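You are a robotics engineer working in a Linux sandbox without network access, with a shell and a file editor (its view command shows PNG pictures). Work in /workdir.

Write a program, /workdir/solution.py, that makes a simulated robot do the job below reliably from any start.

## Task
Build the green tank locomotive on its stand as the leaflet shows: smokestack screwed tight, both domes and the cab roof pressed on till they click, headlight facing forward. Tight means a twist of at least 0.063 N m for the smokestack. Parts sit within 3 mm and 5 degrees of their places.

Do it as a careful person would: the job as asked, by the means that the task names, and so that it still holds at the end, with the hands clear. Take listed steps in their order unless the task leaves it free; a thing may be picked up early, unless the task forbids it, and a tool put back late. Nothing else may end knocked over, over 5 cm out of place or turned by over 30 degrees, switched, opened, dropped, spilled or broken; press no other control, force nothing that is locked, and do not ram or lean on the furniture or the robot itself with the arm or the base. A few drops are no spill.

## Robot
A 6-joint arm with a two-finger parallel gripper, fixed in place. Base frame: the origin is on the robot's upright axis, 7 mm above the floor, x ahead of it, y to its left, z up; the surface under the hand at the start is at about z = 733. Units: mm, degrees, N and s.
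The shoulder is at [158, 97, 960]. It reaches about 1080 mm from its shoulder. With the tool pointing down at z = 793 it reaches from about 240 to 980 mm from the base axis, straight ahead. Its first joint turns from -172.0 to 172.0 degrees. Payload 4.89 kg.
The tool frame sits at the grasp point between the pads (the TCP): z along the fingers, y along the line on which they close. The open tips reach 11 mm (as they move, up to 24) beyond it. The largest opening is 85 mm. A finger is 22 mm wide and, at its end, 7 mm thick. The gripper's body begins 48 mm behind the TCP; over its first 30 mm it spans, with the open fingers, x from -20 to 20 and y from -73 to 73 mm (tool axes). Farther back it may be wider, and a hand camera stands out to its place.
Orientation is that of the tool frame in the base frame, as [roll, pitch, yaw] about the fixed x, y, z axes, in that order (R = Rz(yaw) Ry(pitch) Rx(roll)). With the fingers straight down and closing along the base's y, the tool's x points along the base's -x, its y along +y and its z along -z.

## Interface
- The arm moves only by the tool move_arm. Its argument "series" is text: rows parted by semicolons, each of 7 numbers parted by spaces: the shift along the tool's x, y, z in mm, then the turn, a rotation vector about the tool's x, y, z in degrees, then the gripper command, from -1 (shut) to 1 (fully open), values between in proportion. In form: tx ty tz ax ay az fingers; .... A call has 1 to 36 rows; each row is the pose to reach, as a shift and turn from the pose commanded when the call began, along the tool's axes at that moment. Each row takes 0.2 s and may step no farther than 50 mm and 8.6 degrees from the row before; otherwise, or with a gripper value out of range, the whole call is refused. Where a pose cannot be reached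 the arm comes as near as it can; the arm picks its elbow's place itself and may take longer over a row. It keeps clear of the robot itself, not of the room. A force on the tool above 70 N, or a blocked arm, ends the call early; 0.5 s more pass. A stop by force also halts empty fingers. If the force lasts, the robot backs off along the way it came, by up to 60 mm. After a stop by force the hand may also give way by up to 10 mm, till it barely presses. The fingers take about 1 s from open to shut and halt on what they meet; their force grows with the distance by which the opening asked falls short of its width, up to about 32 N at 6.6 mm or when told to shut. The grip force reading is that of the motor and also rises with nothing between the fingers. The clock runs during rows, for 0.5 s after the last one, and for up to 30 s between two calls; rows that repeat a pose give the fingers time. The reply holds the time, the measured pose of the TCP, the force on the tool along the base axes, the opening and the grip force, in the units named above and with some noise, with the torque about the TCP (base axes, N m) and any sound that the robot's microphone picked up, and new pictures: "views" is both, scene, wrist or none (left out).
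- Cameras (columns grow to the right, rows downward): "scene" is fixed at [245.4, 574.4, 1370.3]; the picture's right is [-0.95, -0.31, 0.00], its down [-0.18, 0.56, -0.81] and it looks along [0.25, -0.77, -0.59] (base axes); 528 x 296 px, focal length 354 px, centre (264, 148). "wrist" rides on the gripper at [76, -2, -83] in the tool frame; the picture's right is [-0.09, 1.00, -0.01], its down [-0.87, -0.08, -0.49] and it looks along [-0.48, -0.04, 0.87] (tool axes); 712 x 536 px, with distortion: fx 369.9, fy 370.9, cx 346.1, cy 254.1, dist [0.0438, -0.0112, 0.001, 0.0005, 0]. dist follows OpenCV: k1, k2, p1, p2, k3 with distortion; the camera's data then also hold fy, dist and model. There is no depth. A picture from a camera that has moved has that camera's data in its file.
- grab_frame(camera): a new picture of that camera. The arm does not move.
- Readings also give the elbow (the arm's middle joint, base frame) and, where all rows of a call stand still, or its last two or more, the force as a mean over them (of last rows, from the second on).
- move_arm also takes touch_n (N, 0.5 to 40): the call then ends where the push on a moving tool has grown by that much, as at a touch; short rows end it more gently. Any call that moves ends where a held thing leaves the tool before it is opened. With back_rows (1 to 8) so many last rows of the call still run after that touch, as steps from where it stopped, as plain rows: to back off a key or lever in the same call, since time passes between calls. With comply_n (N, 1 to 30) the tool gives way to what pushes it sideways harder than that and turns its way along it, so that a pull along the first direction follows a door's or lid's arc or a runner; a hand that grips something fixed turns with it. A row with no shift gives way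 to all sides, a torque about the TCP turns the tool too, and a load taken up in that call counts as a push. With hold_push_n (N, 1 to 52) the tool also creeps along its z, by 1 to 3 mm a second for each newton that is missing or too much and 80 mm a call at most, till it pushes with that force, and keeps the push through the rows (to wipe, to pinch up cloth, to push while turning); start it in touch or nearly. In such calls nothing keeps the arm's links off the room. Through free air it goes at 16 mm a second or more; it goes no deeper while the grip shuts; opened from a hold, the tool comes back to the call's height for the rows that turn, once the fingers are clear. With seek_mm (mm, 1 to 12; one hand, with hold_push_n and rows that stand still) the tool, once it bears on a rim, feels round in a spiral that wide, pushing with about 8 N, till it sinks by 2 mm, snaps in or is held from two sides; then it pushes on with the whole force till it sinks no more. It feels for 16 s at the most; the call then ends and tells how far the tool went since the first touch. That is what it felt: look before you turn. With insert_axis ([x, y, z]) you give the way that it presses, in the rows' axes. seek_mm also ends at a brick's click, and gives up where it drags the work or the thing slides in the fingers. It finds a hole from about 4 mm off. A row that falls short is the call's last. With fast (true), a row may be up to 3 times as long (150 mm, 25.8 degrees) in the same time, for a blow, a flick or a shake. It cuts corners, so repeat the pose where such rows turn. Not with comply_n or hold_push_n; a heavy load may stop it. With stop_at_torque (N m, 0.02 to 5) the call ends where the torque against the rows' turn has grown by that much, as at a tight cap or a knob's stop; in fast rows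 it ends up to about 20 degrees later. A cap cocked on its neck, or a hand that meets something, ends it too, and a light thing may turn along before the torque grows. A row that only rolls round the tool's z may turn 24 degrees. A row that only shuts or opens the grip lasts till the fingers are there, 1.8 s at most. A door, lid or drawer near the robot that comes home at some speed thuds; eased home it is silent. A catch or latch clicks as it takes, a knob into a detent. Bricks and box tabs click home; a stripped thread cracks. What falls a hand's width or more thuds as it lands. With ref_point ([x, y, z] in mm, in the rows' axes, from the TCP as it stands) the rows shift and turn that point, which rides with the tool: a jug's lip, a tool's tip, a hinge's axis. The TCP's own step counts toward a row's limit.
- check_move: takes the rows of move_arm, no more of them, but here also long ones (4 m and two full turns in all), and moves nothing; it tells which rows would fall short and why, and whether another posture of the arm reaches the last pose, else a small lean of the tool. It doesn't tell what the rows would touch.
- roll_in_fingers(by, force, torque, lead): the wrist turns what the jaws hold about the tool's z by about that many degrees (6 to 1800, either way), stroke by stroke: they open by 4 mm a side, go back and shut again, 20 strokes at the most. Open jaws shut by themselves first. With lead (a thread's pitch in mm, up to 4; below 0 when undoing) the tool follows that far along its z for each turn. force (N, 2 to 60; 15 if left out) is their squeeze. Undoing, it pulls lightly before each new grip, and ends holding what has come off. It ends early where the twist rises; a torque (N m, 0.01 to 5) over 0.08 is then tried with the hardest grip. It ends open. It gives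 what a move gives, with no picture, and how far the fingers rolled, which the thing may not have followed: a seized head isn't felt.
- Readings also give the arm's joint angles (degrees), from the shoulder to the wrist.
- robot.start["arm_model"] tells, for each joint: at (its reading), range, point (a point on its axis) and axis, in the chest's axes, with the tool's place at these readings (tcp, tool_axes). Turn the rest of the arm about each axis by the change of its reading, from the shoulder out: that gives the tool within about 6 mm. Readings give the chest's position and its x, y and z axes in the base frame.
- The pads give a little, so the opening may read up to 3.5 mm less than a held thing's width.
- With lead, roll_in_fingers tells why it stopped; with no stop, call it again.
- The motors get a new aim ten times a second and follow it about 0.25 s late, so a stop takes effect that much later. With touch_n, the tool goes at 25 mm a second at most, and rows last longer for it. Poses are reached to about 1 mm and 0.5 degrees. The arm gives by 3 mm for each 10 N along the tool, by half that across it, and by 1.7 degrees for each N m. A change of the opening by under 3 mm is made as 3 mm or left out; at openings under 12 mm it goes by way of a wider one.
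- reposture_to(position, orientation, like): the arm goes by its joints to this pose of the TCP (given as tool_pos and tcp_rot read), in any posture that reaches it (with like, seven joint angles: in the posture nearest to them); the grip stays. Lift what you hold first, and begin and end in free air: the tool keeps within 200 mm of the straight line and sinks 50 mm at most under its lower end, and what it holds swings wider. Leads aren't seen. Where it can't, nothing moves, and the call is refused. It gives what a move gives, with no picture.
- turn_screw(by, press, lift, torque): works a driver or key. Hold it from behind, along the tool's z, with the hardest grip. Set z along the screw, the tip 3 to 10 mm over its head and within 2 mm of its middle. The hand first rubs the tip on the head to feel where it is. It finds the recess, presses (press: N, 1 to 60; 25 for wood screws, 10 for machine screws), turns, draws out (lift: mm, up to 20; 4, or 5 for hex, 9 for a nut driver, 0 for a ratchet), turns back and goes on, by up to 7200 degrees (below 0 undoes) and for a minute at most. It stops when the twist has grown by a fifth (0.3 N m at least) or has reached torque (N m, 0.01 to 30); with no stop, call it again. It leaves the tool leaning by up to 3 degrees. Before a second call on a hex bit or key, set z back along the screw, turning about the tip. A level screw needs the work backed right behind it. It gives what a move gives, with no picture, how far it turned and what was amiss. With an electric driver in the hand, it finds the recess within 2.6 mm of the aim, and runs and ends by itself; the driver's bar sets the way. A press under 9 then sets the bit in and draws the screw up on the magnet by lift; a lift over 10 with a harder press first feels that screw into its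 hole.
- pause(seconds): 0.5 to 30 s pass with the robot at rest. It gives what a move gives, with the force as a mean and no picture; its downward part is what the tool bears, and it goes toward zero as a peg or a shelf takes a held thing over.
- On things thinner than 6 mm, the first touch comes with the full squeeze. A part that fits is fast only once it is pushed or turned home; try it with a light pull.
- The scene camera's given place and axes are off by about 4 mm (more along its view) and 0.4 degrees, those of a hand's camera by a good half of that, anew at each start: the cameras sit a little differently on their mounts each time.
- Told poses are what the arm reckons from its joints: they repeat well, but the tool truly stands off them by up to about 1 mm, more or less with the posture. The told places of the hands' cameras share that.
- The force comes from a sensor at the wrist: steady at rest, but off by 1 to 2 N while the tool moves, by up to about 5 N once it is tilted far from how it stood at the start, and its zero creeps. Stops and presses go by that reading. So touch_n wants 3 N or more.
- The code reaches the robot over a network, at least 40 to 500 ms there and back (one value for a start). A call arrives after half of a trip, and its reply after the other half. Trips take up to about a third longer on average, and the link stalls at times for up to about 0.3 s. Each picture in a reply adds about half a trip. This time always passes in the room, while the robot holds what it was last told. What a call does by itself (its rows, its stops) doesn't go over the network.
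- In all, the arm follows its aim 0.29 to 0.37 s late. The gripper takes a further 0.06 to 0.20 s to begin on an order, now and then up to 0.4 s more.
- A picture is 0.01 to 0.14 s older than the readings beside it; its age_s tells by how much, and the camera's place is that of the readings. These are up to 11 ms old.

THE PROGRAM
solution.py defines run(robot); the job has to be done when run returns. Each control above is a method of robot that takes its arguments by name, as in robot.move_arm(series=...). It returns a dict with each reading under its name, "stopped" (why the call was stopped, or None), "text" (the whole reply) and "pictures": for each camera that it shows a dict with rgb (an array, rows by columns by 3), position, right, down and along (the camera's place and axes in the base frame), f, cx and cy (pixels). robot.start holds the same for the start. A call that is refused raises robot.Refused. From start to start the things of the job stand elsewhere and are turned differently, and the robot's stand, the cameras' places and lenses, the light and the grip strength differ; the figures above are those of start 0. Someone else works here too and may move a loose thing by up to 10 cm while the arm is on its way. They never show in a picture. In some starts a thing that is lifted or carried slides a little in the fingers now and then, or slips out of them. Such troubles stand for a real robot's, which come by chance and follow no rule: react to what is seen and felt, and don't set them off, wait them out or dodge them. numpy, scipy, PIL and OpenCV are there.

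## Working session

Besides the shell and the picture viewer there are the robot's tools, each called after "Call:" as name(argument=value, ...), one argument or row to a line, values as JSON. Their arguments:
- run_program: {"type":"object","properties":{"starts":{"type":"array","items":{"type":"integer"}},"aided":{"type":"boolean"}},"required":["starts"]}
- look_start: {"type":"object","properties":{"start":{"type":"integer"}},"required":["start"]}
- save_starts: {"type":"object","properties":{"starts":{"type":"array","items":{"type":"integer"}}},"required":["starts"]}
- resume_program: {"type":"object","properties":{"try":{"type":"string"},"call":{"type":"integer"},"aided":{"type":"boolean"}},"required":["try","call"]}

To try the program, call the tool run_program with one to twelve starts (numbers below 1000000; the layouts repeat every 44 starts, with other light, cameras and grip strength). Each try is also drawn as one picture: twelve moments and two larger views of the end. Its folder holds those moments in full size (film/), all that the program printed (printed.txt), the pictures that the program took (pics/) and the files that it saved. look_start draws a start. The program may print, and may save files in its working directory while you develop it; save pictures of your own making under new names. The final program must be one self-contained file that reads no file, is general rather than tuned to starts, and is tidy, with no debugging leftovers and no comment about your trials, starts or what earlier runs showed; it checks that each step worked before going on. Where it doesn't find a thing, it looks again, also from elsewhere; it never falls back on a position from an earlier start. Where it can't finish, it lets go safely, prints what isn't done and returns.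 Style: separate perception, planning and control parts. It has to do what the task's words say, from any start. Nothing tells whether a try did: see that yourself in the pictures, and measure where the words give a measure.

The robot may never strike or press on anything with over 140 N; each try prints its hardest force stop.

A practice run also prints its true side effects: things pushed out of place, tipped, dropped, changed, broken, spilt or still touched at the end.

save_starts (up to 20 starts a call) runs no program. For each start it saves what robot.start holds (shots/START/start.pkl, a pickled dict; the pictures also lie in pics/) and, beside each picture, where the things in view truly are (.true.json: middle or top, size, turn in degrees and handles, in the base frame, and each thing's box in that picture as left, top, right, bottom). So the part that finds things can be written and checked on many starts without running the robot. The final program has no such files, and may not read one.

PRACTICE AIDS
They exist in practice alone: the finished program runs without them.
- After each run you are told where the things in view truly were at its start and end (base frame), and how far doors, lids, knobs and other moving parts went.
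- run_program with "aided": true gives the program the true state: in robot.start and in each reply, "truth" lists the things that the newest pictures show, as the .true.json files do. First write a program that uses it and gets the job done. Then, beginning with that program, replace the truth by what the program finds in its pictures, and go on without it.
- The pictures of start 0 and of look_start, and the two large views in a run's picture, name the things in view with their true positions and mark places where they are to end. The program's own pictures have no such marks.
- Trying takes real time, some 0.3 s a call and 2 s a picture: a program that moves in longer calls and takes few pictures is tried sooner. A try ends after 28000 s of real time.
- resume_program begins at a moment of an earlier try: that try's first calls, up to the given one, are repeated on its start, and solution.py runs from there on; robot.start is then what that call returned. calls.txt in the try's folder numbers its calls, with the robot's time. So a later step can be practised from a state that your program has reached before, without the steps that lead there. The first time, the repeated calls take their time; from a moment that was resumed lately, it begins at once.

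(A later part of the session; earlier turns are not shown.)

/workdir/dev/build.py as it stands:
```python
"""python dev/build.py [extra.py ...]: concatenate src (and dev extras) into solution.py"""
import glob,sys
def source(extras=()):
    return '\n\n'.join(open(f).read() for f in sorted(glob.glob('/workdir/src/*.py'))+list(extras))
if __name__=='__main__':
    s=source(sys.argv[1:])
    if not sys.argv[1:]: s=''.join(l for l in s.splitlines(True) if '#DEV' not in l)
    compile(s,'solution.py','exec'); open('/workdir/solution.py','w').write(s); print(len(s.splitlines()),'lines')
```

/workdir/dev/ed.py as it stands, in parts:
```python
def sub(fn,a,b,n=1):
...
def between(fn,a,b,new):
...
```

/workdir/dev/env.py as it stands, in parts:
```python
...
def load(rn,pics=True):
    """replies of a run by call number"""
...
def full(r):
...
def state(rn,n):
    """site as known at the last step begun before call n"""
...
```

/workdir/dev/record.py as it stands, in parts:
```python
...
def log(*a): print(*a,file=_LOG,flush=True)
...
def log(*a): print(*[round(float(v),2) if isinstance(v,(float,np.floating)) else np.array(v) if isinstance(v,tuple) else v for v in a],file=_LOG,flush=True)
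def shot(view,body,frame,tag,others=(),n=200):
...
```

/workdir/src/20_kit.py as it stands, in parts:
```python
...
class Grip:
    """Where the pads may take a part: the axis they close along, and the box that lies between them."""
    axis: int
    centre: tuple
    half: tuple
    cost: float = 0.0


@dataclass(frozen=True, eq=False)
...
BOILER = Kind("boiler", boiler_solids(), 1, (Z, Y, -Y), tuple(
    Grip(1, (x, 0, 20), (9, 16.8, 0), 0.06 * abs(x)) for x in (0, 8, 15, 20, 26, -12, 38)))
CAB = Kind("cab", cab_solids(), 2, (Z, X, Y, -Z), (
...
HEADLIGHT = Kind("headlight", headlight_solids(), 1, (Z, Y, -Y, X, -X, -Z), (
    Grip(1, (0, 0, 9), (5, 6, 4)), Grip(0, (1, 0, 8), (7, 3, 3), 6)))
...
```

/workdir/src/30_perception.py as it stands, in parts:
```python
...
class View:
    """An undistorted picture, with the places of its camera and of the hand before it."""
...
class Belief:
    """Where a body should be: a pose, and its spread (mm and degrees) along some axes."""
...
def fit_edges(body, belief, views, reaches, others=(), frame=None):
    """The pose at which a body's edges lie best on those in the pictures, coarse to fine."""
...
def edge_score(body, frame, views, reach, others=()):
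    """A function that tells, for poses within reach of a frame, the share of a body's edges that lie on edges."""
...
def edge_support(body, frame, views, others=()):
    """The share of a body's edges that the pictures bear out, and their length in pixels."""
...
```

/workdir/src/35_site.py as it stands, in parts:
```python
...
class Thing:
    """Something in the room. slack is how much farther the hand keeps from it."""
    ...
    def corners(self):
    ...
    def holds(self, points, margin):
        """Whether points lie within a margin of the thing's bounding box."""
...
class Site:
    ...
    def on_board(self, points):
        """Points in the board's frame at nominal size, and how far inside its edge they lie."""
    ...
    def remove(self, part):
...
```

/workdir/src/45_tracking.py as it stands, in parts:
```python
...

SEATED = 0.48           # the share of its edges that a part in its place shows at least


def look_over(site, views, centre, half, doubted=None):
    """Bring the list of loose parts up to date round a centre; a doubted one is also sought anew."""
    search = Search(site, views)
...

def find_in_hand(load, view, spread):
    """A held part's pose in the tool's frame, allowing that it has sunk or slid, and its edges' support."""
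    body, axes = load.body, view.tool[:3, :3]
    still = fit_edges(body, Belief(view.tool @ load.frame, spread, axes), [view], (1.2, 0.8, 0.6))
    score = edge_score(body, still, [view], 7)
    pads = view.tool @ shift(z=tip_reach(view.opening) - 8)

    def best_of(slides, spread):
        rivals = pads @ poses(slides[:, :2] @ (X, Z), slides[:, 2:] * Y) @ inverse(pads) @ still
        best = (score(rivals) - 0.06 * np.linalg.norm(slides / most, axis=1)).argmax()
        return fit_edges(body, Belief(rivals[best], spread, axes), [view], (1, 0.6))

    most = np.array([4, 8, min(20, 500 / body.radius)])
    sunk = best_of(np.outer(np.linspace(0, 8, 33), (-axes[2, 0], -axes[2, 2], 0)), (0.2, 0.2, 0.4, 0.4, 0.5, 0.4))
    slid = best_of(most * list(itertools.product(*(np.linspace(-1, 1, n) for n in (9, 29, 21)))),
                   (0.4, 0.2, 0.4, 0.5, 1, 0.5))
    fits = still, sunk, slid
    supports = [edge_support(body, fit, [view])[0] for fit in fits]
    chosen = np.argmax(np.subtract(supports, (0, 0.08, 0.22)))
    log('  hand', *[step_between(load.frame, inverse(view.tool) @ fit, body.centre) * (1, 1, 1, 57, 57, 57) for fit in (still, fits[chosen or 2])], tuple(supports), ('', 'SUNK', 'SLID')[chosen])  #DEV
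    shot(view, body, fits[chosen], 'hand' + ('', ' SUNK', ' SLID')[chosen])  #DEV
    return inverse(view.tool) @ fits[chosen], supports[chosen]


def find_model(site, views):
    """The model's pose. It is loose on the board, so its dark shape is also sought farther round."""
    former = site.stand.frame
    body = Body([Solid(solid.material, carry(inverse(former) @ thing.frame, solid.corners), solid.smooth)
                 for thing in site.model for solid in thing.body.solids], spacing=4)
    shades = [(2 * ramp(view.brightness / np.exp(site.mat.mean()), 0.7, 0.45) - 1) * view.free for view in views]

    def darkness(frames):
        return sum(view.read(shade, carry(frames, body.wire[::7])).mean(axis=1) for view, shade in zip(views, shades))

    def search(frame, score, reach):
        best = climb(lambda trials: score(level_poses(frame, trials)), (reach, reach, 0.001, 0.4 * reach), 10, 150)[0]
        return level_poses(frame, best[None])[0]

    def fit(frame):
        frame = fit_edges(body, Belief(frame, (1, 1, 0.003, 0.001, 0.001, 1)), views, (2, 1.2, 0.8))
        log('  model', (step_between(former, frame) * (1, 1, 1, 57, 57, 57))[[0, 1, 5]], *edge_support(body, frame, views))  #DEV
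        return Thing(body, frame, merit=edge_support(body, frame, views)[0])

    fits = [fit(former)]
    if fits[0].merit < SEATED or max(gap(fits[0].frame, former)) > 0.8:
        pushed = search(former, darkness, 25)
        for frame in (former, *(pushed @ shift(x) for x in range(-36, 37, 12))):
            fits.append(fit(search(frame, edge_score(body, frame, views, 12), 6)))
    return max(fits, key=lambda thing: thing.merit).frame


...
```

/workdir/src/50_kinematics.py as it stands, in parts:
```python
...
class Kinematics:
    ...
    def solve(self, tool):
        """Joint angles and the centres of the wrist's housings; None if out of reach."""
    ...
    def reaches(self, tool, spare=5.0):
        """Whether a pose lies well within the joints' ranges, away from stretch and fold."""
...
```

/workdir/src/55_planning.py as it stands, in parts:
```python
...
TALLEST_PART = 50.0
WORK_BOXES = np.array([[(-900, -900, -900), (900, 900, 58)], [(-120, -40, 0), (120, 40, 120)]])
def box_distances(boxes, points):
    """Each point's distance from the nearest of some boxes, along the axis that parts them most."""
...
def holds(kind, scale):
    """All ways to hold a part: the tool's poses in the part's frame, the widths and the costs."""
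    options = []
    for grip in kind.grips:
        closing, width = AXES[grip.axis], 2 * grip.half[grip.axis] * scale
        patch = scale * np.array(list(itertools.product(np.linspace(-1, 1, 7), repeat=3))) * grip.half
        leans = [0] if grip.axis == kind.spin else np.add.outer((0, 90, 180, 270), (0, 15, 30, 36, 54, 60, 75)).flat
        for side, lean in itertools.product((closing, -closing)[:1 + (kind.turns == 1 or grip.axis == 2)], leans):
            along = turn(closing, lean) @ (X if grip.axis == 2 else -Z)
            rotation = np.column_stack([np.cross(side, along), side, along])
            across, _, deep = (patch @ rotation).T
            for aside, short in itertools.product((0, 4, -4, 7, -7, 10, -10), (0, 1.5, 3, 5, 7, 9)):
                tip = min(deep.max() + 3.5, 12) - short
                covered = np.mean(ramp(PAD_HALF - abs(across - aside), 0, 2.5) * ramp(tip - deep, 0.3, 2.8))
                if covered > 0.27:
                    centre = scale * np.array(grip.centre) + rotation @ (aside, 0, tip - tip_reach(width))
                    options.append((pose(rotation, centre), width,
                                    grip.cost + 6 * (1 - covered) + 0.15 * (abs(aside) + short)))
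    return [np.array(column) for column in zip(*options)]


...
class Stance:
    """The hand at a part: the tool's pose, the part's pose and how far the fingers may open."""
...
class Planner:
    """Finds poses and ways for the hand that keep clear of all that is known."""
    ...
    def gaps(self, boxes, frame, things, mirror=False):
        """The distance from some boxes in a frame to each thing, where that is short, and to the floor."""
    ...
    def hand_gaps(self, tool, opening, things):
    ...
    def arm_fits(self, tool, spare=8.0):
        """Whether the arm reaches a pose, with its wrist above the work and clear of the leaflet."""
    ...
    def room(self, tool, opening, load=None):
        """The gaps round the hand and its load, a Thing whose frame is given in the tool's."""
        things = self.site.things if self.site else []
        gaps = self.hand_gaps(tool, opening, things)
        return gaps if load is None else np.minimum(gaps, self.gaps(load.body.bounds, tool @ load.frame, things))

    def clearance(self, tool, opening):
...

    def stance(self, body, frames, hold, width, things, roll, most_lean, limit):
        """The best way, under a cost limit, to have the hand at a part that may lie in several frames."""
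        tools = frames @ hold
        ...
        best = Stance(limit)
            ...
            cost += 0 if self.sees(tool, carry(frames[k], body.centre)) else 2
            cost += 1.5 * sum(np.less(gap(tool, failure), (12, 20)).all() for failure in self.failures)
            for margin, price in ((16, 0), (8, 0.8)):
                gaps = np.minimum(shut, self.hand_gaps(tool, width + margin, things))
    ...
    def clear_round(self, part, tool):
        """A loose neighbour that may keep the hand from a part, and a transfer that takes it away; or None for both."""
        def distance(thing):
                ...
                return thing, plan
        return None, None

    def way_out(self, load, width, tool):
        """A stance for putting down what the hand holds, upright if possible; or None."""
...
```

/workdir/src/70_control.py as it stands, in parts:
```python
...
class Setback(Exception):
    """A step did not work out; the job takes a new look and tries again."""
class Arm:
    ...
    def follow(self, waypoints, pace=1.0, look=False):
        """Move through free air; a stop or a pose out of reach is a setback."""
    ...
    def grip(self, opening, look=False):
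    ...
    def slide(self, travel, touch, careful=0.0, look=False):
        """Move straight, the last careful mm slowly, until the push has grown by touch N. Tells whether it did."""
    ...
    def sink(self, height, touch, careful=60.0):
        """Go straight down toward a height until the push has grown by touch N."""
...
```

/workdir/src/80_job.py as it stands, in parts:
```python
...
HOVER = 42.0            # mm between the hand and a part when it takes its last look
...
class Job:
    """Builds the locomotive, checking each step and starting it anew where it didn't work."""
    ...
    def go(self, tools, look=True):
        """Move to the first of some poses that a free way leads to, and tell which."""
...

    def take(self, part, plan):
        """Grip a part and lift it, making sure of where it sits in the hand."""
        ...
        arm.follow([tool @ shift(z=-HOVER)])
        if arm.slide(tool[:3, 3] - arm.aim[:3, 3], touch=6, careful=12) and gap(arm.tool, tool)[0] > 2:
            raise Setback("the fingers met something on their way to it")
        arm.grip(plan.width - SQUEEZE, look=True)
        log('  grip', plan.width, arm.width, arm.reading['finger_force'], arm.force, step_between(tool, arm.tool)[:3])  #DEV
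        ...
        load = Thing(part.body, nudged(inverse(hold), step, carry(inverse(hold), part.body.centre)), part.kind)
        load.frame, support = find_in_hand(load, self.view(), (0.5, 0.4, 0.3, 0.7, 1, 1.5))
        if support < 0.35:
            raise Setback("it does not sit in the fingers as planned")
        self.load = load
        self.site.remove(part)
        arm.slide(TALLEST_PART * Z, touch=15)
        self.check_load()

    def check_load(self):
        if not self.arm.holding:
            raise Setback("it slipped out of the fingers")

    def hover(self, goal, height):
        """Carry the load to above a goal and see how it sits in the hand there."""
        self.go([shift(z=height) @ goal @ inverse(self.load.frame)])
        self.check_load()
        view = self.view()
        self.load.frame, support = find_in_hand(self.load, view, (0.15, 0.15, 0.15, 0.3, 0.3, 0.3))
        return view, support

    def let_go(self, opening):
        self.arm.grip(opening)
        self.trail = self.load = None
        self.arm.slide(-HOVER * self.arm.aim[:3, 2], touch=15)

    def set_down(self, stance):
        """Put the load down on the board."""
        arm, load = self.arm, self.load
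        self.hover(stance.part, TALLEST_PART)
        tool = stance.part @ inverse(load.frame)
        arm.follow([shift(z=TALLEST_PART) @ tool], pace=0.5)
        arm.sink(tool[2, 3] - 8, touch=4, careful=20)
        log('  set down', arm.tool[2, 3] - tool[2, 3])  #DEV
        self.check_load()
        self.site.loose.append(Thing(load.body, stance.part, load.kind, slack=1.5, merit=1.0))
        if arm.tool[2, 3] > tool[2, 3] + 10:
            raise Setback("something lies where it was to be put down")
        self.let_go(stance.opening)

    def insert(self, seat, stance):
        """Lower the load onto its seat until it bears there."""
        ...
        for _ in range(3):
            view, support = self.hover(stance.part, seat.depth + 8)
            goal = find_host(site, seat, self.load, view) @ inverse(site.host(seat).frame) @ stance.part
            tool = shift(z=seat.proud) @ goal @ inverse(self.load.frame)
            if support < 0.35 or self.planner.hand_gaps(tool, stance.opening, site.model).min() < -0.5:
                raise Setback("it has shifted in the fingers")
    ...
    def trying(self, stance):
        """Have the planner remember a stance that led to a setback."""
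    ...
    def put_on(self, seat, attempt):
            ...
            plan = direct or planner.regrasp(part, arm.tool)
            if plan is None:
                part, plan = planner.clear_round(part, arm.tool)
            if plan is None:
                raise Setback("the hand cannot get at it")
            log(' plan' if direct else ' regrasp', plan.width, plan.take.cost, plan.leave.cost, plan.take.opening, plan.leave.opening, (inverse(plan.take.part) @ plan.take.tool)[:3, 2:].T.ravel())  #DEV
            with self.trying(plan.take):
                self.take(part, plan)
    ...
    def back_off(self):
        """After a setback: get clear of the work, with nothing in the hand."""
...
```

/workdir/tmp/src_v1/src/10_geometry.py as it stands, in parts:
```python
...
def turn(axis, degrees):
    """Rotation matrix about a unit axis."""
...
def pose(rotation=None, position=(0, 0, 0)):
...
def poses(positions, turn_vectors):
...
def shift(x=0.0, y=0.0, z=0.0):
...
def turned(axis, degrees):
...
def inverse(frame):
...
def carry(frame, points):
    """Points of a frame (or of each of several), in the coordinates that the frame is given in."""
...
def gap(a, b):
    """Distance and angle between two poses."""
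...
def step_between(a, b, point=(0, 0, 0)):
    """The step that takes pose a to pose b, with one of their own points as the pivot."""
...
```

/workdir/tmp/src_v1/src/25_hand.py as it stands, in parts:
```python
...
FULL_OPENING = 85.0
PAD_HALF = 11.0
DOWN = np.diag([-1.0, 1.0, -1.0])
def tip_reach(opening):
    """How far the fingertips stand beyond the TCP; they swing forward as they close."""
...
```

View /workdir/tmp/a.jpg

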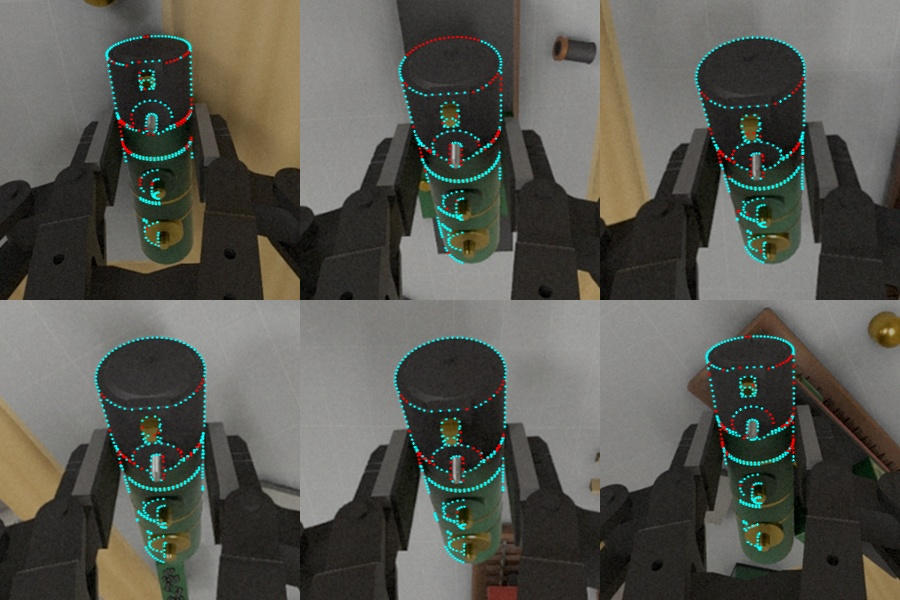

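```bash
cd /workdir && cat src/35_site.py | sed -n 1,135p; cat src/50_kinematics.py
```

```text
# ======================================================================================
# Perception: the workplace, from the board down to the stand and the leaflet
# ======================================================================================

NOMINAL_SURFACE, NOMINAL_SCALE = 748.0, 0.96
LEAST_MERIT = 0.33      # how well a part has to match the pictures at first, from 0 to 1


@dataclass(eq=False)
class Thing:
    """Something in the room. slack is how much farther the hand keeps from it."""
    body: Body
    frame: np.ndarray
    kind: Kind = None
    slack: float = 0.0
    merit: float = 0.0

    @property
    def centre(self):
        return carry(self.frame, self.body.centre)

    @property
    def corners(self):
        return carry(self.frame, self.body.corners)

    def holds(self, points, margin):
        """Whether points lie within a margin of the thing's bounding box."""
        local = carry(inverse(self.frame), points)
        return ((local > self.body.low - margin) & (local < self.body.high + margin)).all(axis=-1)

    def overlaps(self, other):
        """Whether one of two things lies for a good part inside the other's bounding box."""
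        return any(a.holds((carry(b.frame, b.body.wire) + b.centre) / 2, 1).mean() > 0.4
                   for a, b in ((self, other), (other, self)))


def placed(things):
    return [(thing.body, thing.frame) for thing in things]


def in_sight(eye, points, hiders, margin):
    """Whether an eye sees to within a margin of each point, past some (body, frame) pairs."""
    free = np.ones(len(points), bool)
    for body, frame in hiders:
        depths = body.cast(carry(inverse(frame), eye), unit(points - eye) @ frame[:3, :3])[0]
        free &= depths > np.linalg.norm(points - eye, axis=1) - margin
    return free


class Site:
    """All that is known of the workplace."""

    def __init__(self, frame, scale, leaflet):
        self.scale = scale
        self.stand = Thing(Body(stand_solids(), scale), frame)
        self.board = Thing(Body(board_solids(), scale, spacing=4), frame)
        self.leaflet = leaflet
        self.table = frame[2, 3] - BOARD_THICKNESS * scale
        self.bodies = {kind: Body(kind.solids, scale, 2.5 if kind in LARGEST_FIRST[:3] else 1.5)
                       for kind in LARGEST_FIRST}
        self.built = {}
        self.loose = []
        self.least_merit = LEAST_MERIT
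        self.mat, self.wood = np.full(3, 5.2), np.array([0.0, -0.15, -0.55])

    @property
    def model(self):
        """The stand and all that is built on it."""
        return [self.stand, *self.built.values()]

    @property
    def things(self):
        return [self.board, self.leaflet, *self.model, *self.loose]

    @property
    def wanted(self):
        """The kinds of part that are still to be built in."""
        return [kind for kind in LARGEST_FIRST if any(seat.kind is kind and seat not in self.built for seat in LEAFLET)]

    def on_board(self, points):
        """Points in the board's frame at nominal size, and how far inside its edge they lie."""
        local = carry(inverse(self.board.frame), points) / self.scale
        return local, np.minimum(BOARD_HALF[0] - abs(local[..., 0]),
                                 BOARD_HALF[1] - abs(local[..., 1] - BOARD_Y))

    def support(self, points):
        """The height of the table, the board or the model under some points."""
        sky = points.reshape(-1, 3) * (1, 1, 0) + Z * (self.table + 200)
        depths = np.full(len(sky), 200.0)
        for thing in (self.board, *self.model):
            near = np.flatnonzero(np.linalg.norm((sky - thing.centre)[:, :2], axis=1) < thing.body.radius)
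            down = np.tile(-thing.frame[2, :3], (len(near), 1))
            depths[near] = np.minimum(depths[near], thing.body.cast(carry(inverse(thing.frame), sky[near]), down)[0])
        return (sky[:, 2] - depths).reshape(points.shape[:-1])

    def lay(self, body, frame):
        """How a body comes to lie when it is set down level at a frame and tips as the ground lets it."""
        for most in (0.2, 0.2, 0.1, 0.05, 0):
            points, centre = carry(frame, body.wire), carry(frame, body.centre)
            heights = self.support(points)
            room = points[:, 2] - heights
            if np.ptp(heights) < 1 or not most:
                return shift(z=-room.min()) @ frame
            lifts = np.column_stack([np.ones(len(points)), np.cross(points - centre, Z)[:, :2]])
            rise, *tip = linprog((1, 0, 0), -lifts, room, bounds=[(None, None), *[(-most, most)] * 2]).x
            if rise > -room.min() - 0.1:
                return shift(z=-room.min()) @ frame
            frame = nudged(frame, np.array([0, 0, rise, *tip, 0]), centre)

    def rests(self, body, frame, reach):
        """The different ways in which a body that is set down within reach of a frame may lie."""
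        frames = []
        for aside in reach * np.array([(0, 0), (1, 0), (-1, 0), (0, 1), (0, -1)]) @ self.board.frame[:3, :2].T:
            lying = shift(*-aside) @ self.lay(body, shift(*aside) @ frame)
            if all(gap(lying, other)[0] > 3 or gap(lying, other)[1] > 200 / body.radius for other in frames):
                frames.append(lying)
        level = len(frames) == 1 and gap(frames[0], frame)[1] < 0.5
        sink, lean = (0.4, 0.7) if level else (2, min(10, 200 / body.radius))
        return [Belief(lying, (3, 3, sink, lean, lean, min(14, 300 / body.radius))) for lying in frames]

    def host(self, seat):
        return next(thing for thing in self.model if thing.kind is seat.host)

    def carries(self, seat):
        """Whether another part is built on the one in this seat."""
        return any(other.host is seat.kind for other in self.built)

    def place(self, seat):
        return self.host(seat).frame @ shift(*np.multiply(seat.place, self.scale))

    def put(self, seat):
        """Note that a part now sits on its seat, yet to be fastened."""
        self.built[seat] = Thing(self.bodies[seat.kind], shift(z=seat.proud) @ self.place(seat), seat.kind)

    def remove(self, part):
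# ======================================================================================
# Planning: the arm's kinematics
# ======================================================================================

class Kinematics:
    """Closed-form inverse kinematics for the elbow-up posture, from the robot's arm model."""

    POST = -106.0       # the first joint's angle at which the forearm meets the post on the robot's pedestal

    def __init__(self, start):
        model = start["arm_model"]
        point, axis = np.array(model["point"]), np.array(model["axis"])
        side, tcp = axis[1], np.array(model["tcp"])

        def planar(v):
            return float(np.linalg.norm(v - (v @ side) * side))

        self.origin = point[0] + start["chest position"]
        self.upper, self.fore = planar(point[3] - point[1]), planar(point[4] - point[3])
        self.offset = float((point[5] - point[0]) @ side)
        self.fore_offset = float((point[4] - point[0]) @ side)
        self.link = abs(float((tcp - point[5]) @ axis[5]))
        self.hand = float((tcp - point[5]) @ axis[6])
        self.low, self.high = np.array(model["range"]).T

    def wrist_axes(self, position, along):
        """Wrist centre, first joint, the arm plane's normal and the last link's direction."""
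        centre = position - self.hand * along
        x, y = (centre - self.origin)[:2]
        first = math.atan2(y, x) - math.asin(min(1.0, self.offset / max(math.hypot(x, y), 1.0)))
        side = np.array([-math.sin(first), math.cos(first), 0.0])
        link = np.array([-along[2] * side[1], along[2] * side[0],
                         along[0] * side[1] - along[1] * side[0]])
        return centre, first, side, link / max(math.sqrt(link @ link), 1e-9)

    def solve(self, tool):
        """Joint angles and the centres of the wrist's housings; None if out of reach."""
        along = tool[:3, 2]
        centre, first, side, link = self.wrist_axes(tool[:3, 3], along)
        out = np.array([side[1], -side[0], 0.0])
        knuckle = centre - self.link * link
        u, z = (knuckle - self.origin) @ out, knuckle[2] - self.origin[2]
        cosine = (u * u + z * z - self.upper ** 2 - self.fore ** 2) / (2 * self.upper * self.fore)
        if abs(cosine) >= 1:
            return None
        elbow = math.acos(cosine)
        shoulder = math.atan2(u, z) - math.atan2(self.fore * math.sin(elbow),
                                                 self.upper + self.fore * cosine)
        pitch = math.atan2(-link[2], link @ out)
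        joints = np.degrees([first, shoulder, 0.0, elbow, shoulder + elbow - pitch,
                             math.acos(along @ side),
                             math.atan2(tool[:3, 1] @ link, -tool[:3, 0] @ link)])
        forearm_end = knuckle - (self.offset - self.fore_offset) * side
        return joints, np.array([centre, knuckle, forearm_end])

    def roll(self, tool):
        """The last joint's angle at a pose."""
        link = self.wrist_axes(tool[:3, 3], tool[:3, 2])[3]
        return math.degrees(math.atan2(tool[:3, 1] @ link, -tool[:3, 0] @ link))

    def reaches(self, tool, spare=5.0):
        """Whether a pose lies well within the joints' ranges, away from stretch and fold."""
        solution = self.solve(tool)
        if solution is None:
            return False
        joints = solution[0]
        moving = self.high > self.low
        inside = (joints > self.low + spare) & (joints < self.high - spare)
        return bool(inside[moving].all() and joints[0] > self.POST + spare / 2 and 12 < joints[3] < 155
                    and joints[4] < 208 and 25 < joints[5] < 155)

    def between(self, a, b, share):
        """A pose on the straight way from a to b that keeps the last joint within its range."""
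        position = a[:3, 3] + share * (b[:3, 3] - a[:3, 3])
        along = unit(a[:3, 2] + share * (b[:3, 2] - a[:3, 2]))
        roll = self.roll(a) + share * (self.roll(b) - self.roll(a))
        x = turn(along, roll) @ -self.wrist_axes(position, along)[3]
        return pose(np.column_stack([x, np.cross(along, x), along]), position)
```

```bash
cd /workdir && cat > tmp/q2.py <<'E'
import sys; sys.path.insert(0,'dev')
from env import *
rn='028_start24'; R=load(rn); s=state(rn,430)
P=Planner(s.d['start']); P.site=s; P.floor=s.table
part=[t for t in s.loose if t.kind is HEADLIGHT][0]
print([(t.kind.name,s.on_board(t.centre)[0]) for t in s.loose], inverse(s.board.frame)@part.frame, inverse(s.board.frame)@s.leaflet.frame, s.on_board(P.kinematics.origin)[0])
options,widths,costs=holds(HEADLIGHT,s.scale); things=[t for t in s.things if t is not part]
seen=set()
for k in np.argsort(costs):
    tool=part.frame@options[k]; lean=np.degrees(np.arccos(-tool[2,2]))
    key=tuple(np.round(options[k][:3,:3].ravel(),2))
    if lean>62 or key in seen: continue
    seen.add(key)
    out=[]
    for t in (tool,shift(z=50)@tool,tool@shift(z=-45)):
        if not P.kinematics.reaches(t,8): out.append('unreach'); continue
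        h=P.kinematics.solve(t)[1]; local=s.on_board(h)[0]
        out.append((round(box_distances(WORK_BOXES,local).min()),round(s.leaflet.body.distance(carry(inverse(s.leaflet.frame),h)).min())))
    g=P.hand_gaps(tool,widths[k],things)
    print(round(costs[k],1),round(lean),(inverse(s.board.frame)@tool)[:3,0],out,g.min().round(1),['floor',*[t.kind.name if t.kind else 'leaf' if t is s.leaflet else 'fix' for t in things]][g.argmin()])
E
python tmp/q2.py; grep -A6 "^headlight 0" runs/028_start24/log.txt | cut -c1-200; grep -i "headlight" runs/028_start24/log.txt | head -2 | cut -c1-500; ls runs/028_start24/film
```

```text
[('headlight', array([-106.96, -115.05,   -0.97]))] [[   0.81    0.58    0.01 -102.37]
 [  -0.58    0.81   -0.   -108.54]
 [  -0.01   -0.01    1.     -8.78]
 [   0.      0.      0.      1.  ]] [[   1.      0.      0.01  126.62]
 [  -0.01    0.46    0.89 -141.48]
 [  -0.     -0.89    0.46  -13.79]
 [   0.      0.      0.      1.  ]] [-24.6  701.61 224.89]
0.0 1 [-0.81  0.58  0.01] [(153, 153), (206, 176), (200, 174)] -3.9 fix
0.0 16 [-0.78  0.56  0.27] [(142, 114), (195, 137), (188, 128)] -3.9 fix
0.0 14 [ 0.79 -0.56  0.25] [(136, 183), (188, 206), (182, 209)] -3.9 fix
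0.0 31 [-0.7   0.51  0.51] [(141, 70), (166, 93), (168, 76)] -11.9 leaf
0.0 55 [-0.47  0.34  0.82] [(98, 0), (151, 19), 'unreach'] -13.7 leaf
0.0 31 [ 0.7  -0.51 -0.51] [(141, 70), (166, 93), (168, 76)] -11.9 leaf
0.0 35 [-0.66  0.47 -0.58] [(89, 207), (142, 230), (130, 238)] -5.5 floor
0.0 35 [ 0.66 -0.47  0.58] [(89, 207), (142, 230), (130, 238)] -5.5 floor
0.0 59 [-0.42  0.29 -0.86] [(71, 207), (119, 230), (104, 238)] -47.6 floor
0.0 37 [ 0.65 -0.47 -0.6 ] [(133, 51), (168, 75), (173, 55)] -19.9 leaf
0.0 53 [-0.49  0.34 -0.8 ] [(93, 210), (108, 233), (129, 241)] -35.0 floor
0.0 61 [-0.39  0.29  0.87] ['unreach', 'unreach', 'unreach'] -14.5 leaf
0.0 53 [ 0.49 -0.34  0.8 ] [(93, 210), (108, 233), (129, 241)] -6.1 floor
0.0 61 [ 0.39 -0.29 -0.87] ['unreach', 'unreach', 'unreach'] -49.9 floor
0.0 59 [ 0.42 -0.29  0.86] [(71, 207), (119, 230), (104, 238)] -5.8 floor
0.0 55 [ 0.47 -0.34 -0.82] [(98, 0), (151, 19), 'unreach'] -37.4 floor
0.0 29 [ 0.71 -0.51  0.49] [(105, 202), (157, 226), (148, 232)] -4.9 floor
0.0 14 [-0.79  0.56 -0.25] [(136, 183), (188, 206), (182, 209)] -3.9 fix
0.0 16 [ 0.78 -0.56 -0.27] [(142, 114), (195, 137), (188, 128)] -3.9 fix
0.0 29 [-0.71  0.51 -0.49] [(105, 202), (157, 226), (148, 232)] -4.9 floor
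0.0 37 [-0.65  0.47  0.6 ] [(133, 51), (168, 75), (173, 55)] -19.9 leaf
0.0 1 [ 0.81 -0.58 -0.01] [(153, 153), (206, 176), (200, 174)] -3.9 fix
6.0 54 [-0.33 -0.48  0.81] [(18, 254), (71, 277), (46, 292)] -22.0 side tank
6.0 15 [-0.56 -0.78  0.27] [(117, 197), (170, 220), (163, 225)] -2.5 fix
6.0 15 [0.57 0.78 0.25] [(144, 100), (196, 123), (189, 111)] -5.1 leaf
6.0 36 [-0.48 -0.66 -0.58] ['unreach', 'unreach', 'unreach'] -16.5 leaf
6.0 54 [ 0.33  0.48 -0.81] [(18, 254), (71, 277), (46, 292)] -37.0 floor
6.0 60 [ 0.28  0.41 -0.87] ['unreach', 'unreach', 'unreach'] -49.6 floor
6.0 54 [-0.35 -0.48 -0.8 ] ['unreach', 'unreach', 'unreach'] -35.0 floor
6.0 36 [ 0.46  0.66 -0.59] [(61, 239), (93, 262), (84, 275)] -22.0 cab roof
6.0 15 [-0.57 -0.78 -0.25] [(144, 100), (196, 123), (189, 111)] -5.1 leaf
6.0 30 [0.51 0.7  0.49] [(167, 90), (186, 90), 'unreach'] -16.0 leaf
6.0 1 [ 0.58  0.81 -0.01] [(153, 153), (206, 176), (200, 173)] -17.0 cab
6.0 15 [ 0.56  0.78 -0.27] [(117, 197), (170, 220), (163, 225)] -17.0 cab
6.0 30 [ 0.5   0.7  -0.51] [(65, 230), (118, 253), (106, 264)] -18.0 cab roof
6.0 30 [-0.51 -0.7  -0.49] [(167, 90), (186, 90), 'unreach'] -16.0 leaf
6.0 36 [-0.46 -0.66  0.59] [(61, 239), (93, 262), (84, 275)] -22.0 cab roof
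6.0 60 [-0.3  -0.4  -0.86] ['unreach', 'unreach', 'unreach'] -47.7 floor
6.0 1 [-0.58 -0.81  0.01] [(153, 153), (206, 176), (200, 173)] -2.5 fix
6.0 60 [-0.28 -0.41  0.87] ['unreach', 'unreach', 'unreach'] -22.0 side tank
6.0 30 [-0.5  -0.7   0.51] [(65, 230), (118, 253), (106, 264)] -18.0 cab roof
6.0 60 [0.3  0.4  0.86] ['unreach', 'unreach', 'unreach'] -5.7 floor
6.0 54 [0.35 0.48 0.8 ] ['unreach', 'unreach', 'unreach'] -5.8 floor
6.0 36 [0.48 0.66 0.58] ['unreach', 'unreach', 'unreach'] -16.5 leaf
headlight 0 call 430 1130.3
  former 0.6 0.6 [0.18 0.8 ]
 located 0.6 [-106.82 -114.86   -1.19] [0. 0. 1.]
SETBACK the hand cannot get at it
headlight 1 call 434 1140.4
  model [ 0.06 -0.11 -0.03] 0.66 10713.78
  seated left side tank 0.61 1.62 0.81 1087.01
found [('running board', 0.72), ('boiler', 0.74), ('cab roof', 0.69), ('cab', 0.65), ('coal bunker', 0.85), ('side tank', 0.81), ('cylinder block', 0.72), ('side tank', 0.76), ('wheelset', 0.62), ('wheelset', 0.6), ('wheelset', 0.63), ('steam dome', 0.91), ('sand dome', 0.96), ('motor', 0.68), ('smokestack', 0.65), ('headlight', 0.58)]
  hunted [('cab roof', 0.81), ('steam dome', 0.91), ('sand dome', 0.93), ('smokestack', 0.72), ('headlight', 0.66), ('coal bunker', 0.69)]
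00_0s.png
01_38s.png
02_112s.png
03_166s.png
04_235s.png
05_331s.png
06_515s.png
07_716s.png
08_897s.png
09_1048s.png
10_1297s.png
11_1466s.png
```

```bash
cd /workdir && cp -r src tmp/src_v2 && cat > tmp/e.py <<'E'
import sys; sys.path.insert(0,'dev')
from ed import *
sub('20_kit.py','''    half: tuple
    cost: float = 0.0
''','''    half: tuple
    cost: float = 0.0
    ledge: tuple = None     # a step in the part's width, on which it would pivot if the pads caught it
''')
sub('20_kit.py','''    Grip(1, (x, 0, 20), (9, 16.8, 0), 0.06 * abs(x)) for x in (0, 8, 15, 20, 26, -12, 38)))''',
'''    Grip(1, (x, 0, 20), (9, 16.8, 0), 0.06 * abs(x), ledge=(32, 0, 20)) for x in (0, 8, 13, 16, -12, 48)))''')
sub('55_planning.py','''                if covered > 0.27:
                    centre = scale * np.array(grip.centre) + rotation @ (aside, 0, tip - tip_reach(width))
''','''                centre = scale * np.array(grip.centre) + rotation @ (aside, 0, tip - tip_reach(width))
                if covered > 0.27 and not (grip.ledge and on_pads((scale * np.array(grip.ledge) - centre) @ rotation, width)):
''')
sub('55_planning.py','''@cache
def holds(''','''def on_pads(point, opening):
    """Whether the pads may touch a point that is given in the tool's frame."""
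    return abs(point[0]) < PAD_HALF + 3 and point[2] < tip_reach(opening) + 3


@cache
def holds(''')
sub('55_planning.py','''        return gaps if load is None else np.minimum(gaps, self.gaps(load.body.bounds, tool @ load.frame, things))
''','''        if load is None:
            return gaps
        return np.minimum(gaps, self.gaps(load.body.bounds, tool @ load.frame, things) - load.slack)
''')
sub('55_planning.py','''    def way_out(self''','''    def rough_hold(self, part, tool):
        """An upright stance at which the fingers can close on a small part, whichever way it is turned; or None."""
        opening, things = 2 * part.body.radius + 6, [thing for thing in self.site.things if thing is not part]
        if opening > FULL_OPENING:
            return None
        foot = np.append(part.centre[:2], part.corners[:, 2].min() + 3 + tip_reach(0))
        stances = []
        for angle, aside in itertools.product(range(0, 360, 10), (0, 3, -3, 6, -6, 9, -9)):
            option = pose(turn(Z, angle) @ DOWN, foot) @ shift(aside)
            room = min(self.hand_gaps(option, width, things).min() for width in (0, opening))
            if room > 0.7 and self.arm_fits(option):
                roll = abs(self.kinematics.roll(option) - self.kinematics.roll(tool))
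                stances.append(Stance(0.3 * abs(aside) + 0.006 * roll - room + 1.5 * self.failed(option),
                                      option, part.frame, opening))
        return min(stances, key=lambda stance: stance.cost, default=None)

    def way_out(self''')
sub('55_planning.py','''            cost += 1.5 * sum(np.less(gap(tool, failure), (12, 20)).all() for failure in self.failures)
''','''            cost += 1.5 * self.failed(tool)
''')
sub('55_planning.py','''    def stance(self, body''','''    def failed(self, tool):
        """How often a pose like this one has led to a setback."""
        return sum(np.less(gap(tool, failure), (12, 20)).all() for failure in self.failures)

    def stance(self, body''')
between('45_tracking.py','def find_in_hand','def find_model','''def find_in_hand(load, view, spread):
    """A held part's pose in the tool's frame, allowing that it has sunk, slid or swung, and its edges' support."""
    body, axes = load.body, view.tool[:3, :3]
    pads = view.tool @ shift(z=tip_reach(view.opening) - 8)
    most = np.array([4, 8, min(20, 500 / body.radius)])

    def fit(frame, spread, reaches, doubt):
        frame = fit_edges(body, Belief(frame, spread, axes), [view], reaches)
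        return frame, edge_support(body, frame, [view])[0], doubt

    def best_of(slides):
        rivals = pads @ poses(slides[:, :2] @ (X, Z), slides[:, 2:] * Y) @ inverse(pads) @ still
        return rivals[(score(rivals) - 0.06 * np.linalg.norm(slides / most, axis=1)).argmax()]

    fits = [fit(view.tool @ load.frame, spread, (1.2, 0.8, 0.6), 0)]
    still = fits[0][0]
    score = edge_score(body, still, [view], 7)
    sunk = best_of(np.outer(np.linspace(0, 8, 33), (-axes[2, 0], -axes[2, 2], 0)))
    slid = best_of(most * list(itertools.product(*(np.linspace(-1, 1, n) for n in (9, 29, 21)))))
    fits += [fit(sunk, (0.2, 0.2, 0.4, 0.4, 0.5, 0.4), (1, 0.6), 0.08), fit(slid, (0.4, 0.2, 0.4, 0.5, 1, 0.5), (1, 0.6), 0.22)]
    if body.radius > LONG_PART and fits[0][1] < SEATED:
        for pivot, angle in itertools.product((pads @ shift(x) for x in (-PAD_HALF, 0, PAD_HALF)), range(-40, 41, 4)):
            swung = pivot @ turned(Y, angle) @ inverse(pivot) @ still
            fits.append(fit(swung, (1.5, 0.3, 1.5, 0.7, 3, 0.5), (2, 1.2, 0.8), 0.12))
    frame, support, _ = max(fits, key=lambda fit: fit[1] - fit[2])
    log('  hand', *[step_between(load.frame, inverse(view.tool) @ f, body.centre) * (1, 1, 1, 57, 57, 57) for f in (still, frame if _ else fits[2][0])], (fits[0][1], fits[1][1], max(f[1] for f in fits[2:])), {0: '', 0.08: 'SUNK'}.get(_, 'SLID'))  #DEV
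    shot(view, body, frame, 'hand' + {0: '', 0.08: ' SUNK'}.get(_, ' SLID'))  #DEV
    return inverse(view.tool) @ frame, support


''')
sub('45_tracking.py','''at least

''','''at least
HELD = 0.35             # the same for a part in the fingers, which hide and shade it
LONG_PART = 50.0        # mm from the middle to the end of a part that may swing down in the fingers

''')
between('80_job.py','        load.frame, support = find_in_hand(load, self.view(), (0.5','    def let_go','''        load.frame, support = find_in_hand(load, self.view(), (0.5, 0.4, 0.3, 0.7, 1, 1.5))
        if support < HELD:
            raise Setback("it does not sit in the fingers as planned")
        self.load = load
        self.site.remove(part)
        long = part.body.radius > LONG_PART
        arm.slide(TALLEST_PART * Z, touch=15, look=long)
        self.inspect_load() if long else self.check_load()

    def draw_out(self, part):
        """Fetch a small part out of a corner where no proper hold fits, and put it down in the open."""
        arm, stance = self.arm, self.planner.rough_hold(part, self.arm.tool)
        if stance is None:
            raise Setback("the hand cannot get at it")
        log(' DRAW out', stance.cost, stance.opening)  #DEV
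        with self.trying(stance):
            arm.opening = stance.opening
            self.go([shift(z=HOVER) @ stance.tool], look=False)
            self.reach(stance.tool)
            arm.grip(0)
            self.check_load()
        self.load = Thing(part.body, inverse(arm.tool) @ part.frame, part.kind)
        self.site.remove(part)
        self.back_off()

    def check_load(self):
        if not self.arm.holding:
            raise Setback("it slipped out of the fingers")

    def inspect_load(self):
        """See how the load sits in the hand. Where that can't be made out, it is given slack from then on."""
        self.check_load()
        load, view = self.load, self.view()
        load.frame, support = find_in_hand(load, view, (0.15, 0.15, 0.15, 0.3, 0.3, 0.3))
        load.slack = 0.6 * load.body.radius * (support < HELD)
        return view

    def hover(self, goal, height):
        """Carry the load to above a goal and look at it there; a long one is looked at higher up first."""
        load = self.load
        for leeway in [0.6 * load.body.radius] * (load.body.radius > LONG_PART) + [0]:
            self.go([shift(z=height + max(leeway, load.slack)) @ goal @ inverse(load.frame)])
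            view = self.inspect_load()
        return view

''')
sub('80_job.py','''        self.inspect_load() if long else self.check_load()
''','''        self.check_load()
        if long:
            self.inspect_load()
''')
sub('80_job.py','''        if arm.slide(tool[:3, 3] - arm.aim[:3, 3], touch=6, careful=12) and gap(arm.tool, tool)[0] > 2:
            raise Setback("the fingers met something on their way to it")
''','''        self.reach(tool)
''')
sub('80_job.py','''    def take(self, part, plan):''','''    def reach(self, tool):
        """Slip the open fingers over a part."""
        arm = self.arm
        if arm.slide(tool[:3, 3] - arm.aim[:3, 3], touch=6, careful=12) and gap(arm.tool, tool)[0] > 2:
            raise Setback("the fingers met something on their way to it")

    def take(self, part, plan):''')
between('80_job.py','        arm.follow([shift(z=TALLEST_PART) @ tool], pace=0.5)','        self.let_go(stance.opening)','''        arm.follow([shift(z=TALLEST_PART + load.slack) @ tool], pace=0.5)
        arm.sink(tool[2, 3] - 8, touch=4, careful=20)
        if arm.tool[2, 3] > tool[2, 3] + 10:
            arm.sink(tool[2, 3], touch=8, careful=0)
        log('  set down', arm.tool[2, 3] - tool[2, 3])  #DEV
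        self.check_load()
        self.site.loose.append(Thing(load.body, stance.part, load.kind, slack=1.5, merit=1.0))
        if arm.tool[2, 3] > tool[2, 3] + 10 + load.slack:
            raise Setback("something lies where it was to be put down")
''')
sub('80_job.py','view, support = self.hover(stance.part, seat.depth + 8)','view = self.hover(stance.part, seat.depth + 8)')
sub('80_job.py','if support < 0.35 or self.planner.hand_gaps','if self.load.slack or self.planner.hand_gaps')
between('80_job.py','''            if plan is None:
                part, plan = planner.clear_round''',"            log(' plan'",'''            if plan is None:
                part, plan = planner.clear_round(part, arm.tool) or (part, None)
            if plan is None:
                self.draw_out(part)
                continue
''')
sub('55_planning.py','and a transfer that takes it away; or None for both.','and a transfer that takes it away; or None.')
sub('55_planning.py','        return None, None\n','        return None\n')
E
python tmp/e.py && python dev/build.py dev/record.py && cat > tmp/q.py <<'E'
import sys; sys.path.insert(0,'dev')
from env import *
rn='028_start17'; R=load(rn); s=state(rn,190); print(s.scale,{k.name:round(b.radius) for k,b in s.bodies.items()})
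body=s.bodies[BOILER]; H=inverse(pose(turn(Z,180)@DOWN,(19.01,0,39.09))); out=[]
for n in (197,200,204,210,216,222):
  v=View(full(R[n]),correction=s.C); t=time.time(); print(n,find_in_hand(Thing(body,H),v,(0.15, 0.15, 0.15, 0.3, 0.3, 0.3))[1],time.time()-t)
E
python tmp/q.py; cat dev/t9.py
```

```text
2540 lines
0.9507121639192564 {'running board': 101, 'boiler': 65, 'cab': 39, 'coal bunker': 29, 'side tank': 30, 'cylinder block': 29, 'wheelset': 22, 'cab roof': 35, 'motor': 19, 'smokestack': 14, 'steam dome': 13, 'sand dome': 11, 'headlight': 12}
  hand [-0.15  0.13 -0.06  0.14  0.03  0.19] [-0.2   0.17 -0.04  0.22 -0.03  0.14] (np.float64(0.5358164968104996), np.float64(0.5385999099014342), np.float64(0.538607258757351)) 
197 0.5358164968104996 0.2528724670410156
  hand [-0.01 -0.01  0.02  0.01  0.13 -0.06] [-0.37  0.26  7.33  0.2  13.57  0.23] (np.float64(0.279914306869034), np.float64(0.2818134781736557), np.float64(0.5461967435178728)) SLID
200 0.5461967435178728 1.2535295486450195
  hand [-0.02  0.08  0.12 -0.09 -0.13  0.39] [-0.11 -0.22 10.12  0.52 18.31  0.21] (np.float64(0.2629058563838332), np.float64(0.26957022735276515), np.float64(0.5934248765454475)) SLID
204 0.5934248765454475 1.232236385345459
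  hand [ 0.    0.07  0.11 -0.16 -0.32  0.42] [-0.13 -0.16 10.26  0.51 18.22  0.11] (np.float64(0.2892449583425735), np.float64(0.3064294028442377), np.float64(0.609083728819609)) SLID
210 0.609083728819609 1.3138461112976074
  hand [-0.07  0.14  0.07  0.   -0.1   0.13] [-0.03  0.09 10.41  0.44 19.35  0.2 ] (np.float64(0.25082846756576843), np.float64(0.26971452141122687), np.float64(0.6183535274203121)) SLID
216 0.6183535274203121 1.2632296085357666
  hand [-0.11  0.23  0.04  0.    0.73  0.08] [-0.61 -0.2   0.84 -0.43  2.64  0.61] (np.float64(0.3575416596349809), np.float64(0.47066471074468424), np.float64(0.517577147598345)) SLID
222 0.517577147598345 1.334296464920044
from env import *
for st in map(int,sys.argv[1:]):
    site,V,W,T=survey_of(st); fn=f'/workdir/tmp/loose{st}.pkl'; K={k.name:k for k in LARGEST_FIRST}
    if not os.path.exists(fn): pickle.dump([(t.kind.name,t.frame,t.merit) for t in Search(site,V).run(LARGEST_FIRST,site.board.centre,(470,290))],open(fn,'wb'))
    site.loose=[Thing(site.bodies[K[n]],f,K[n],1.5,m) for n,f,m in pickle.load(open(fn,'rb'))]
    R=load(f'009_start{st}'); pl=Planner(R[0]); pl.site=site; pl.floor=site.table; tool=V[0].tool
    for seat in LEAFLET:
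        part=next(t for t in site.loose if t.kind is seat.kind)
        for k in range(4):
            t0=time.time(); plan=pl.transfer(part,site.place(seat)@alike(seat.kind),tool,2 if seat.fastening=='thread' else 25); direct=bool(plan)
            if not plan: plan=pl.regrasp(part,tool)
            if not plan:
                w=carry(part.frame,part.body.wire); print(st,seat.name,'NONE',round(time.time()-t0,1),site.on_board(part.centre)[0],part.frame[2,:3],[(t.kind.name if t.kind else 'fixed',round(float(d))) for t in site.things if t is not part for d in [t.body.distance(carry(inverse(t.frame),w)).min()] if d<40],np.linalg.norm((part.centre-pl.kinematics.origin)[:2])); break
            if not direct or plan.take.cost>3 or plan.leave.cost>3: print(st,seat.name,direct,np.array([time.time()-t0,plan.width,plan.take.cost,plan.leave.cost,plan.take.opening,plan.leave.opening]),(inverse(plan.take.part)@plan.take.tool)[:3,2:].T.ravel(),plan.leave.part[2,:3])
            if direct: break
            part.frame=plan.leave.part
        site.loose.remove(part); site.built[seat]=Thing(part.body,site.place(seat),part.kind)
```

```bash
cd /workdir && cat > dev/exp_swing.py <<'E'
object.__setattr__(BOILER,'grips',(Grip(1,(23,0,20),(9,16.8,0)),))
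_bb=Job.build
def _b2(self,seat):
    if seat.kind is not BOILER: raise Setback('enough')
    return _bb(self,seat)
Job.build=_b2
_tk=Job.take
def _t2(self,part,plan):
    object.__setattr__(BOILER,'grips',(Grip(1,(16,0,20),(9,16.8,0),ledge=(32,0,20)),)); holds.cache_clear()
    return _tk(self,part,plan)
Job.take=_t2
E
python dev/build.py dev/record.py dev/exp_swing.py
```

```text
2553 lines
```

Call:
resume_program(
  try="028_start17",
  call=188,
)

```text
start 17: the program ran to its end; ended at 583 s after 25 calls; force stops 0; side effects: none; picture: runs/029_start17/film.png
truly, at the start (base frame, mm): red driving wheelset middle [888.0, -108.0, 768.0], turned -53.0 degrees; red driving wheelset middle [579.0, -167.0, 768.0], turned 12.0 degrees; red driving wheelset middle [581.0, -281.0, 768.0], turned -99.0 degrees; can motor middle [756.0, -106.0, 772.0], turned -105.0 degrees; cylinder block middle [643.0, -226.0, 764.0], turned -170.0 degrees; running board middle [453.0, -315.0, 761.0], turned -141.0 degrees; side tank middle [671.0, -36.0, 768.0], turned -144.0 degrees; side tank middle [683.0, -196.0, 768.0], turned -73.0 degrees; green boiler middle [581.0, -636.0, 777.0], turned -123.0 degrees; green cab middle [343.0, -604.0, 777.0], turned -172.0 degrees; coal bunker middle [369.0, -481.0, 767.0], turned 123.0 degrees; cab roof middle [438.0, -512.0, 762.0], turned 98.0 degrees; smokestack middle [738.0, -375.0, 762.0], turned -47.0 degrees
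truly, at the end (base frame, mm): red driving wheelset middle [639.0, -393.0, 785.0], turned -125.0 degrees; red driving wheelset middle [660.0, -364.0, 785.0], turned 56.0 degrees; red driving wheelset middle [679.0, -337.0, 785.0], turned -124.0 degrees; cylinder block middle [696.0, -312.0, 790.0], turned -125.0 degrees; running board middle [657.0, -367.0, 800.0], turned -125.0 degrees; side tank middle [674.0, -381.0, 817.0], turned -124.0 degrees; side tank middle [637.0, -356.0, 817.0], turned -124.0 degrees; green boiler middle [671.0, -348.0, 826.0], turned -125.0 degrees; green cab middle [343.0, -604.0, 777.0], turned -172.0 degrees; coal bunker middle [369.0, -481.0, 767.0], turned 123.0 degrees; red headlight middle [410.0, -583.0, 762.0], turned -51.0 degrees; cab roof middle [438.0, -512.0, 762.0], turned 98.0 degrees; green sand dome middle [477.0, -547.0, 762.0], turned 148.0 degrees; brass steam dome middle [613.0, -558.0, 764.0], turned -82.0 degrees; locomotive frame stand middle [657.0, -368.0, 783.0], turned -125.0 degrees; tank locomotive kit board middle [618.0, -340.0, 753.0], turned -125.0 degrees
Not done: enough; still to be put on: cab, coal bunker, smokestack, sand dome, steam dome, cab roof, headlight.
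```

```bash
cd /workdir && cut -c1-220 runs/029_start17/log.txt; python dev/build.py dev/record.py
```

```text
boiler 0 call 0 517.3
  former 0.65 0.65 [0.04 0.08]
 located 0.65 [-278.02  -95.38   22.62] [0.   0.01 1.  ]
 plan 31.94 0.21 0.14 47.94 47.94 [-0.   -0.   -1.   21.87  0.   39.09]
  grip 31.94 32.8 50.6 [0.3 0.  0.8] [-0.11 -0.28 -0.08]
  hand [ 0.26 -0.19  0.03 -0.03 -0.18  0.36] [ 0.27 -0.2   0.04 -0.03 -0.16  0.38] [0.54 0.54 0.54] 
  hand [-0.18  0.06 -0.01  0.02  0.4   0.07] [-0.26  0.07  0.09  0.03  0.46  0.06] [0.56 0.56 0.56] 
  hand [ 0.14  0.17  0.3   0.09  0.16 -0.14] [ 0.07  0.2   0.45  0.12  0.21 -0.19] [0.57 0.57 0.57] 
  hand [-0.14 -0.04 -0.07  0.03  0.47 -0.05] [-0.18 -0.06 -0.02  0.09  0.49 -0.05] [0.55 0.55 0.55] 
  host [ 0.16  0.21  0.01  0.02 -0.01 -0.05] [  0.9  451.24]
  lowered [ 0.06 -0.43  0.6 ] [ 0.3 -0.7 -1.8] 
  model [-0.16 -0.27 -0.04] 0.61 8836.63
  seated left side tank 1.18 1.53 0.72 951.86
  seated right side tank 0.89 0.77 0.67 891.7
  seated boiler 0.63 0.33 0.65 2921.49
END 25 325.09
2540 lines
```

Call:
resume_program(
  try="028_start24",
  call=430,
)

```text
start 24: the program ran to its end; ended at 1248 s after 47 calls; force stops 0; side effects: none; picture: runs/030_start24/film.png
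truly, at the start (base frame, mm): red driving wheelset middle [624.0, -121.0, 762.0], turned 96.0 degrees; red driving wheelset middle [757.0, -130.0, 762.0], turned -129.0 degrees; red driving wheelset middle [636.0, -237.0, 762.0], turned -42.0 degrees; can motor middle [692.0, -175.0, 765.0], turned -14.0 degrees; cylinder block middle [809.0, -191.0, 758.0], turned -42.0 degrees; running board middle [478.0, -361.0, 758.0], turned 60.0 degrees; side tank middle [462.0, -284.0, 761.0], turned -122.0 degrees; side tank middle [577.0, -165.0, 761.0], turned -157.0 degrees; green boiler middle [366.0, -644.0, 770.0], turned -9.0 degrees; green cab middle [427.0, -729.0, 770.0], turned 43.0 degrees; coal bunker middle [540.0, -563.0, 760.0], turned 135.0 degrees; cab roof middle [388.0, -360.0, 755.0], turned 9.0 degrees; smokestack middle [329.0, -743.0, 751.0], turned -151.0 degrees; brass steam dome middle [400.0, -481.0, 757.0], turned 135.0 degrees
truly, at the end (base frame, mm): red driving wheelset middle [593.0, -405.0, 778.0], turned 47.0 degrees; red driving wheelset middle [569.0, -431.0, 778.0], turned -133.0 degrees; red driving wheelset middle [546.0, -456.0, 778.0], turned -133.0 degrees; cylinder block middle [613.0, -383.0, 783.0], turned -133.0 degrees; running board middle [567.0, -433.0, 793.0], turned -133.0 degrees; side tank middle [550.0, -419.0, 810.0], turned -134.0 degrees; side tank middle [582.0, -450.0, 810.0], turned -132.0 degrees; green boiler middle [584.0, -415.0, 819.0], turned -133.0 degrees; green cab middle [531.0, -472.0, 819.0], turned 47.0 degrees; coal bunker middle [511.0, -494.0, 810.0], turned 47.0 degrees; red headlight middle [621.0, -376.0, 840.0], turned -133.0 degrees; cab roof middle [531.0, -472.0, 843.0], turned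 47.0 degrees; smokestack middle [609.0, -389.0, 844.0], turned -155.0 degrees; green sand dome middle [585.0, -414.0, 841.0], turned -20.0 degrees; brass steam dome middle [562.0, -438.0, 842.0], turned 140.0 degrees; locomotive frame stand middle [567.0, -433.0, 776.0], turned -133.0 degrees
The locomotive is built.
```

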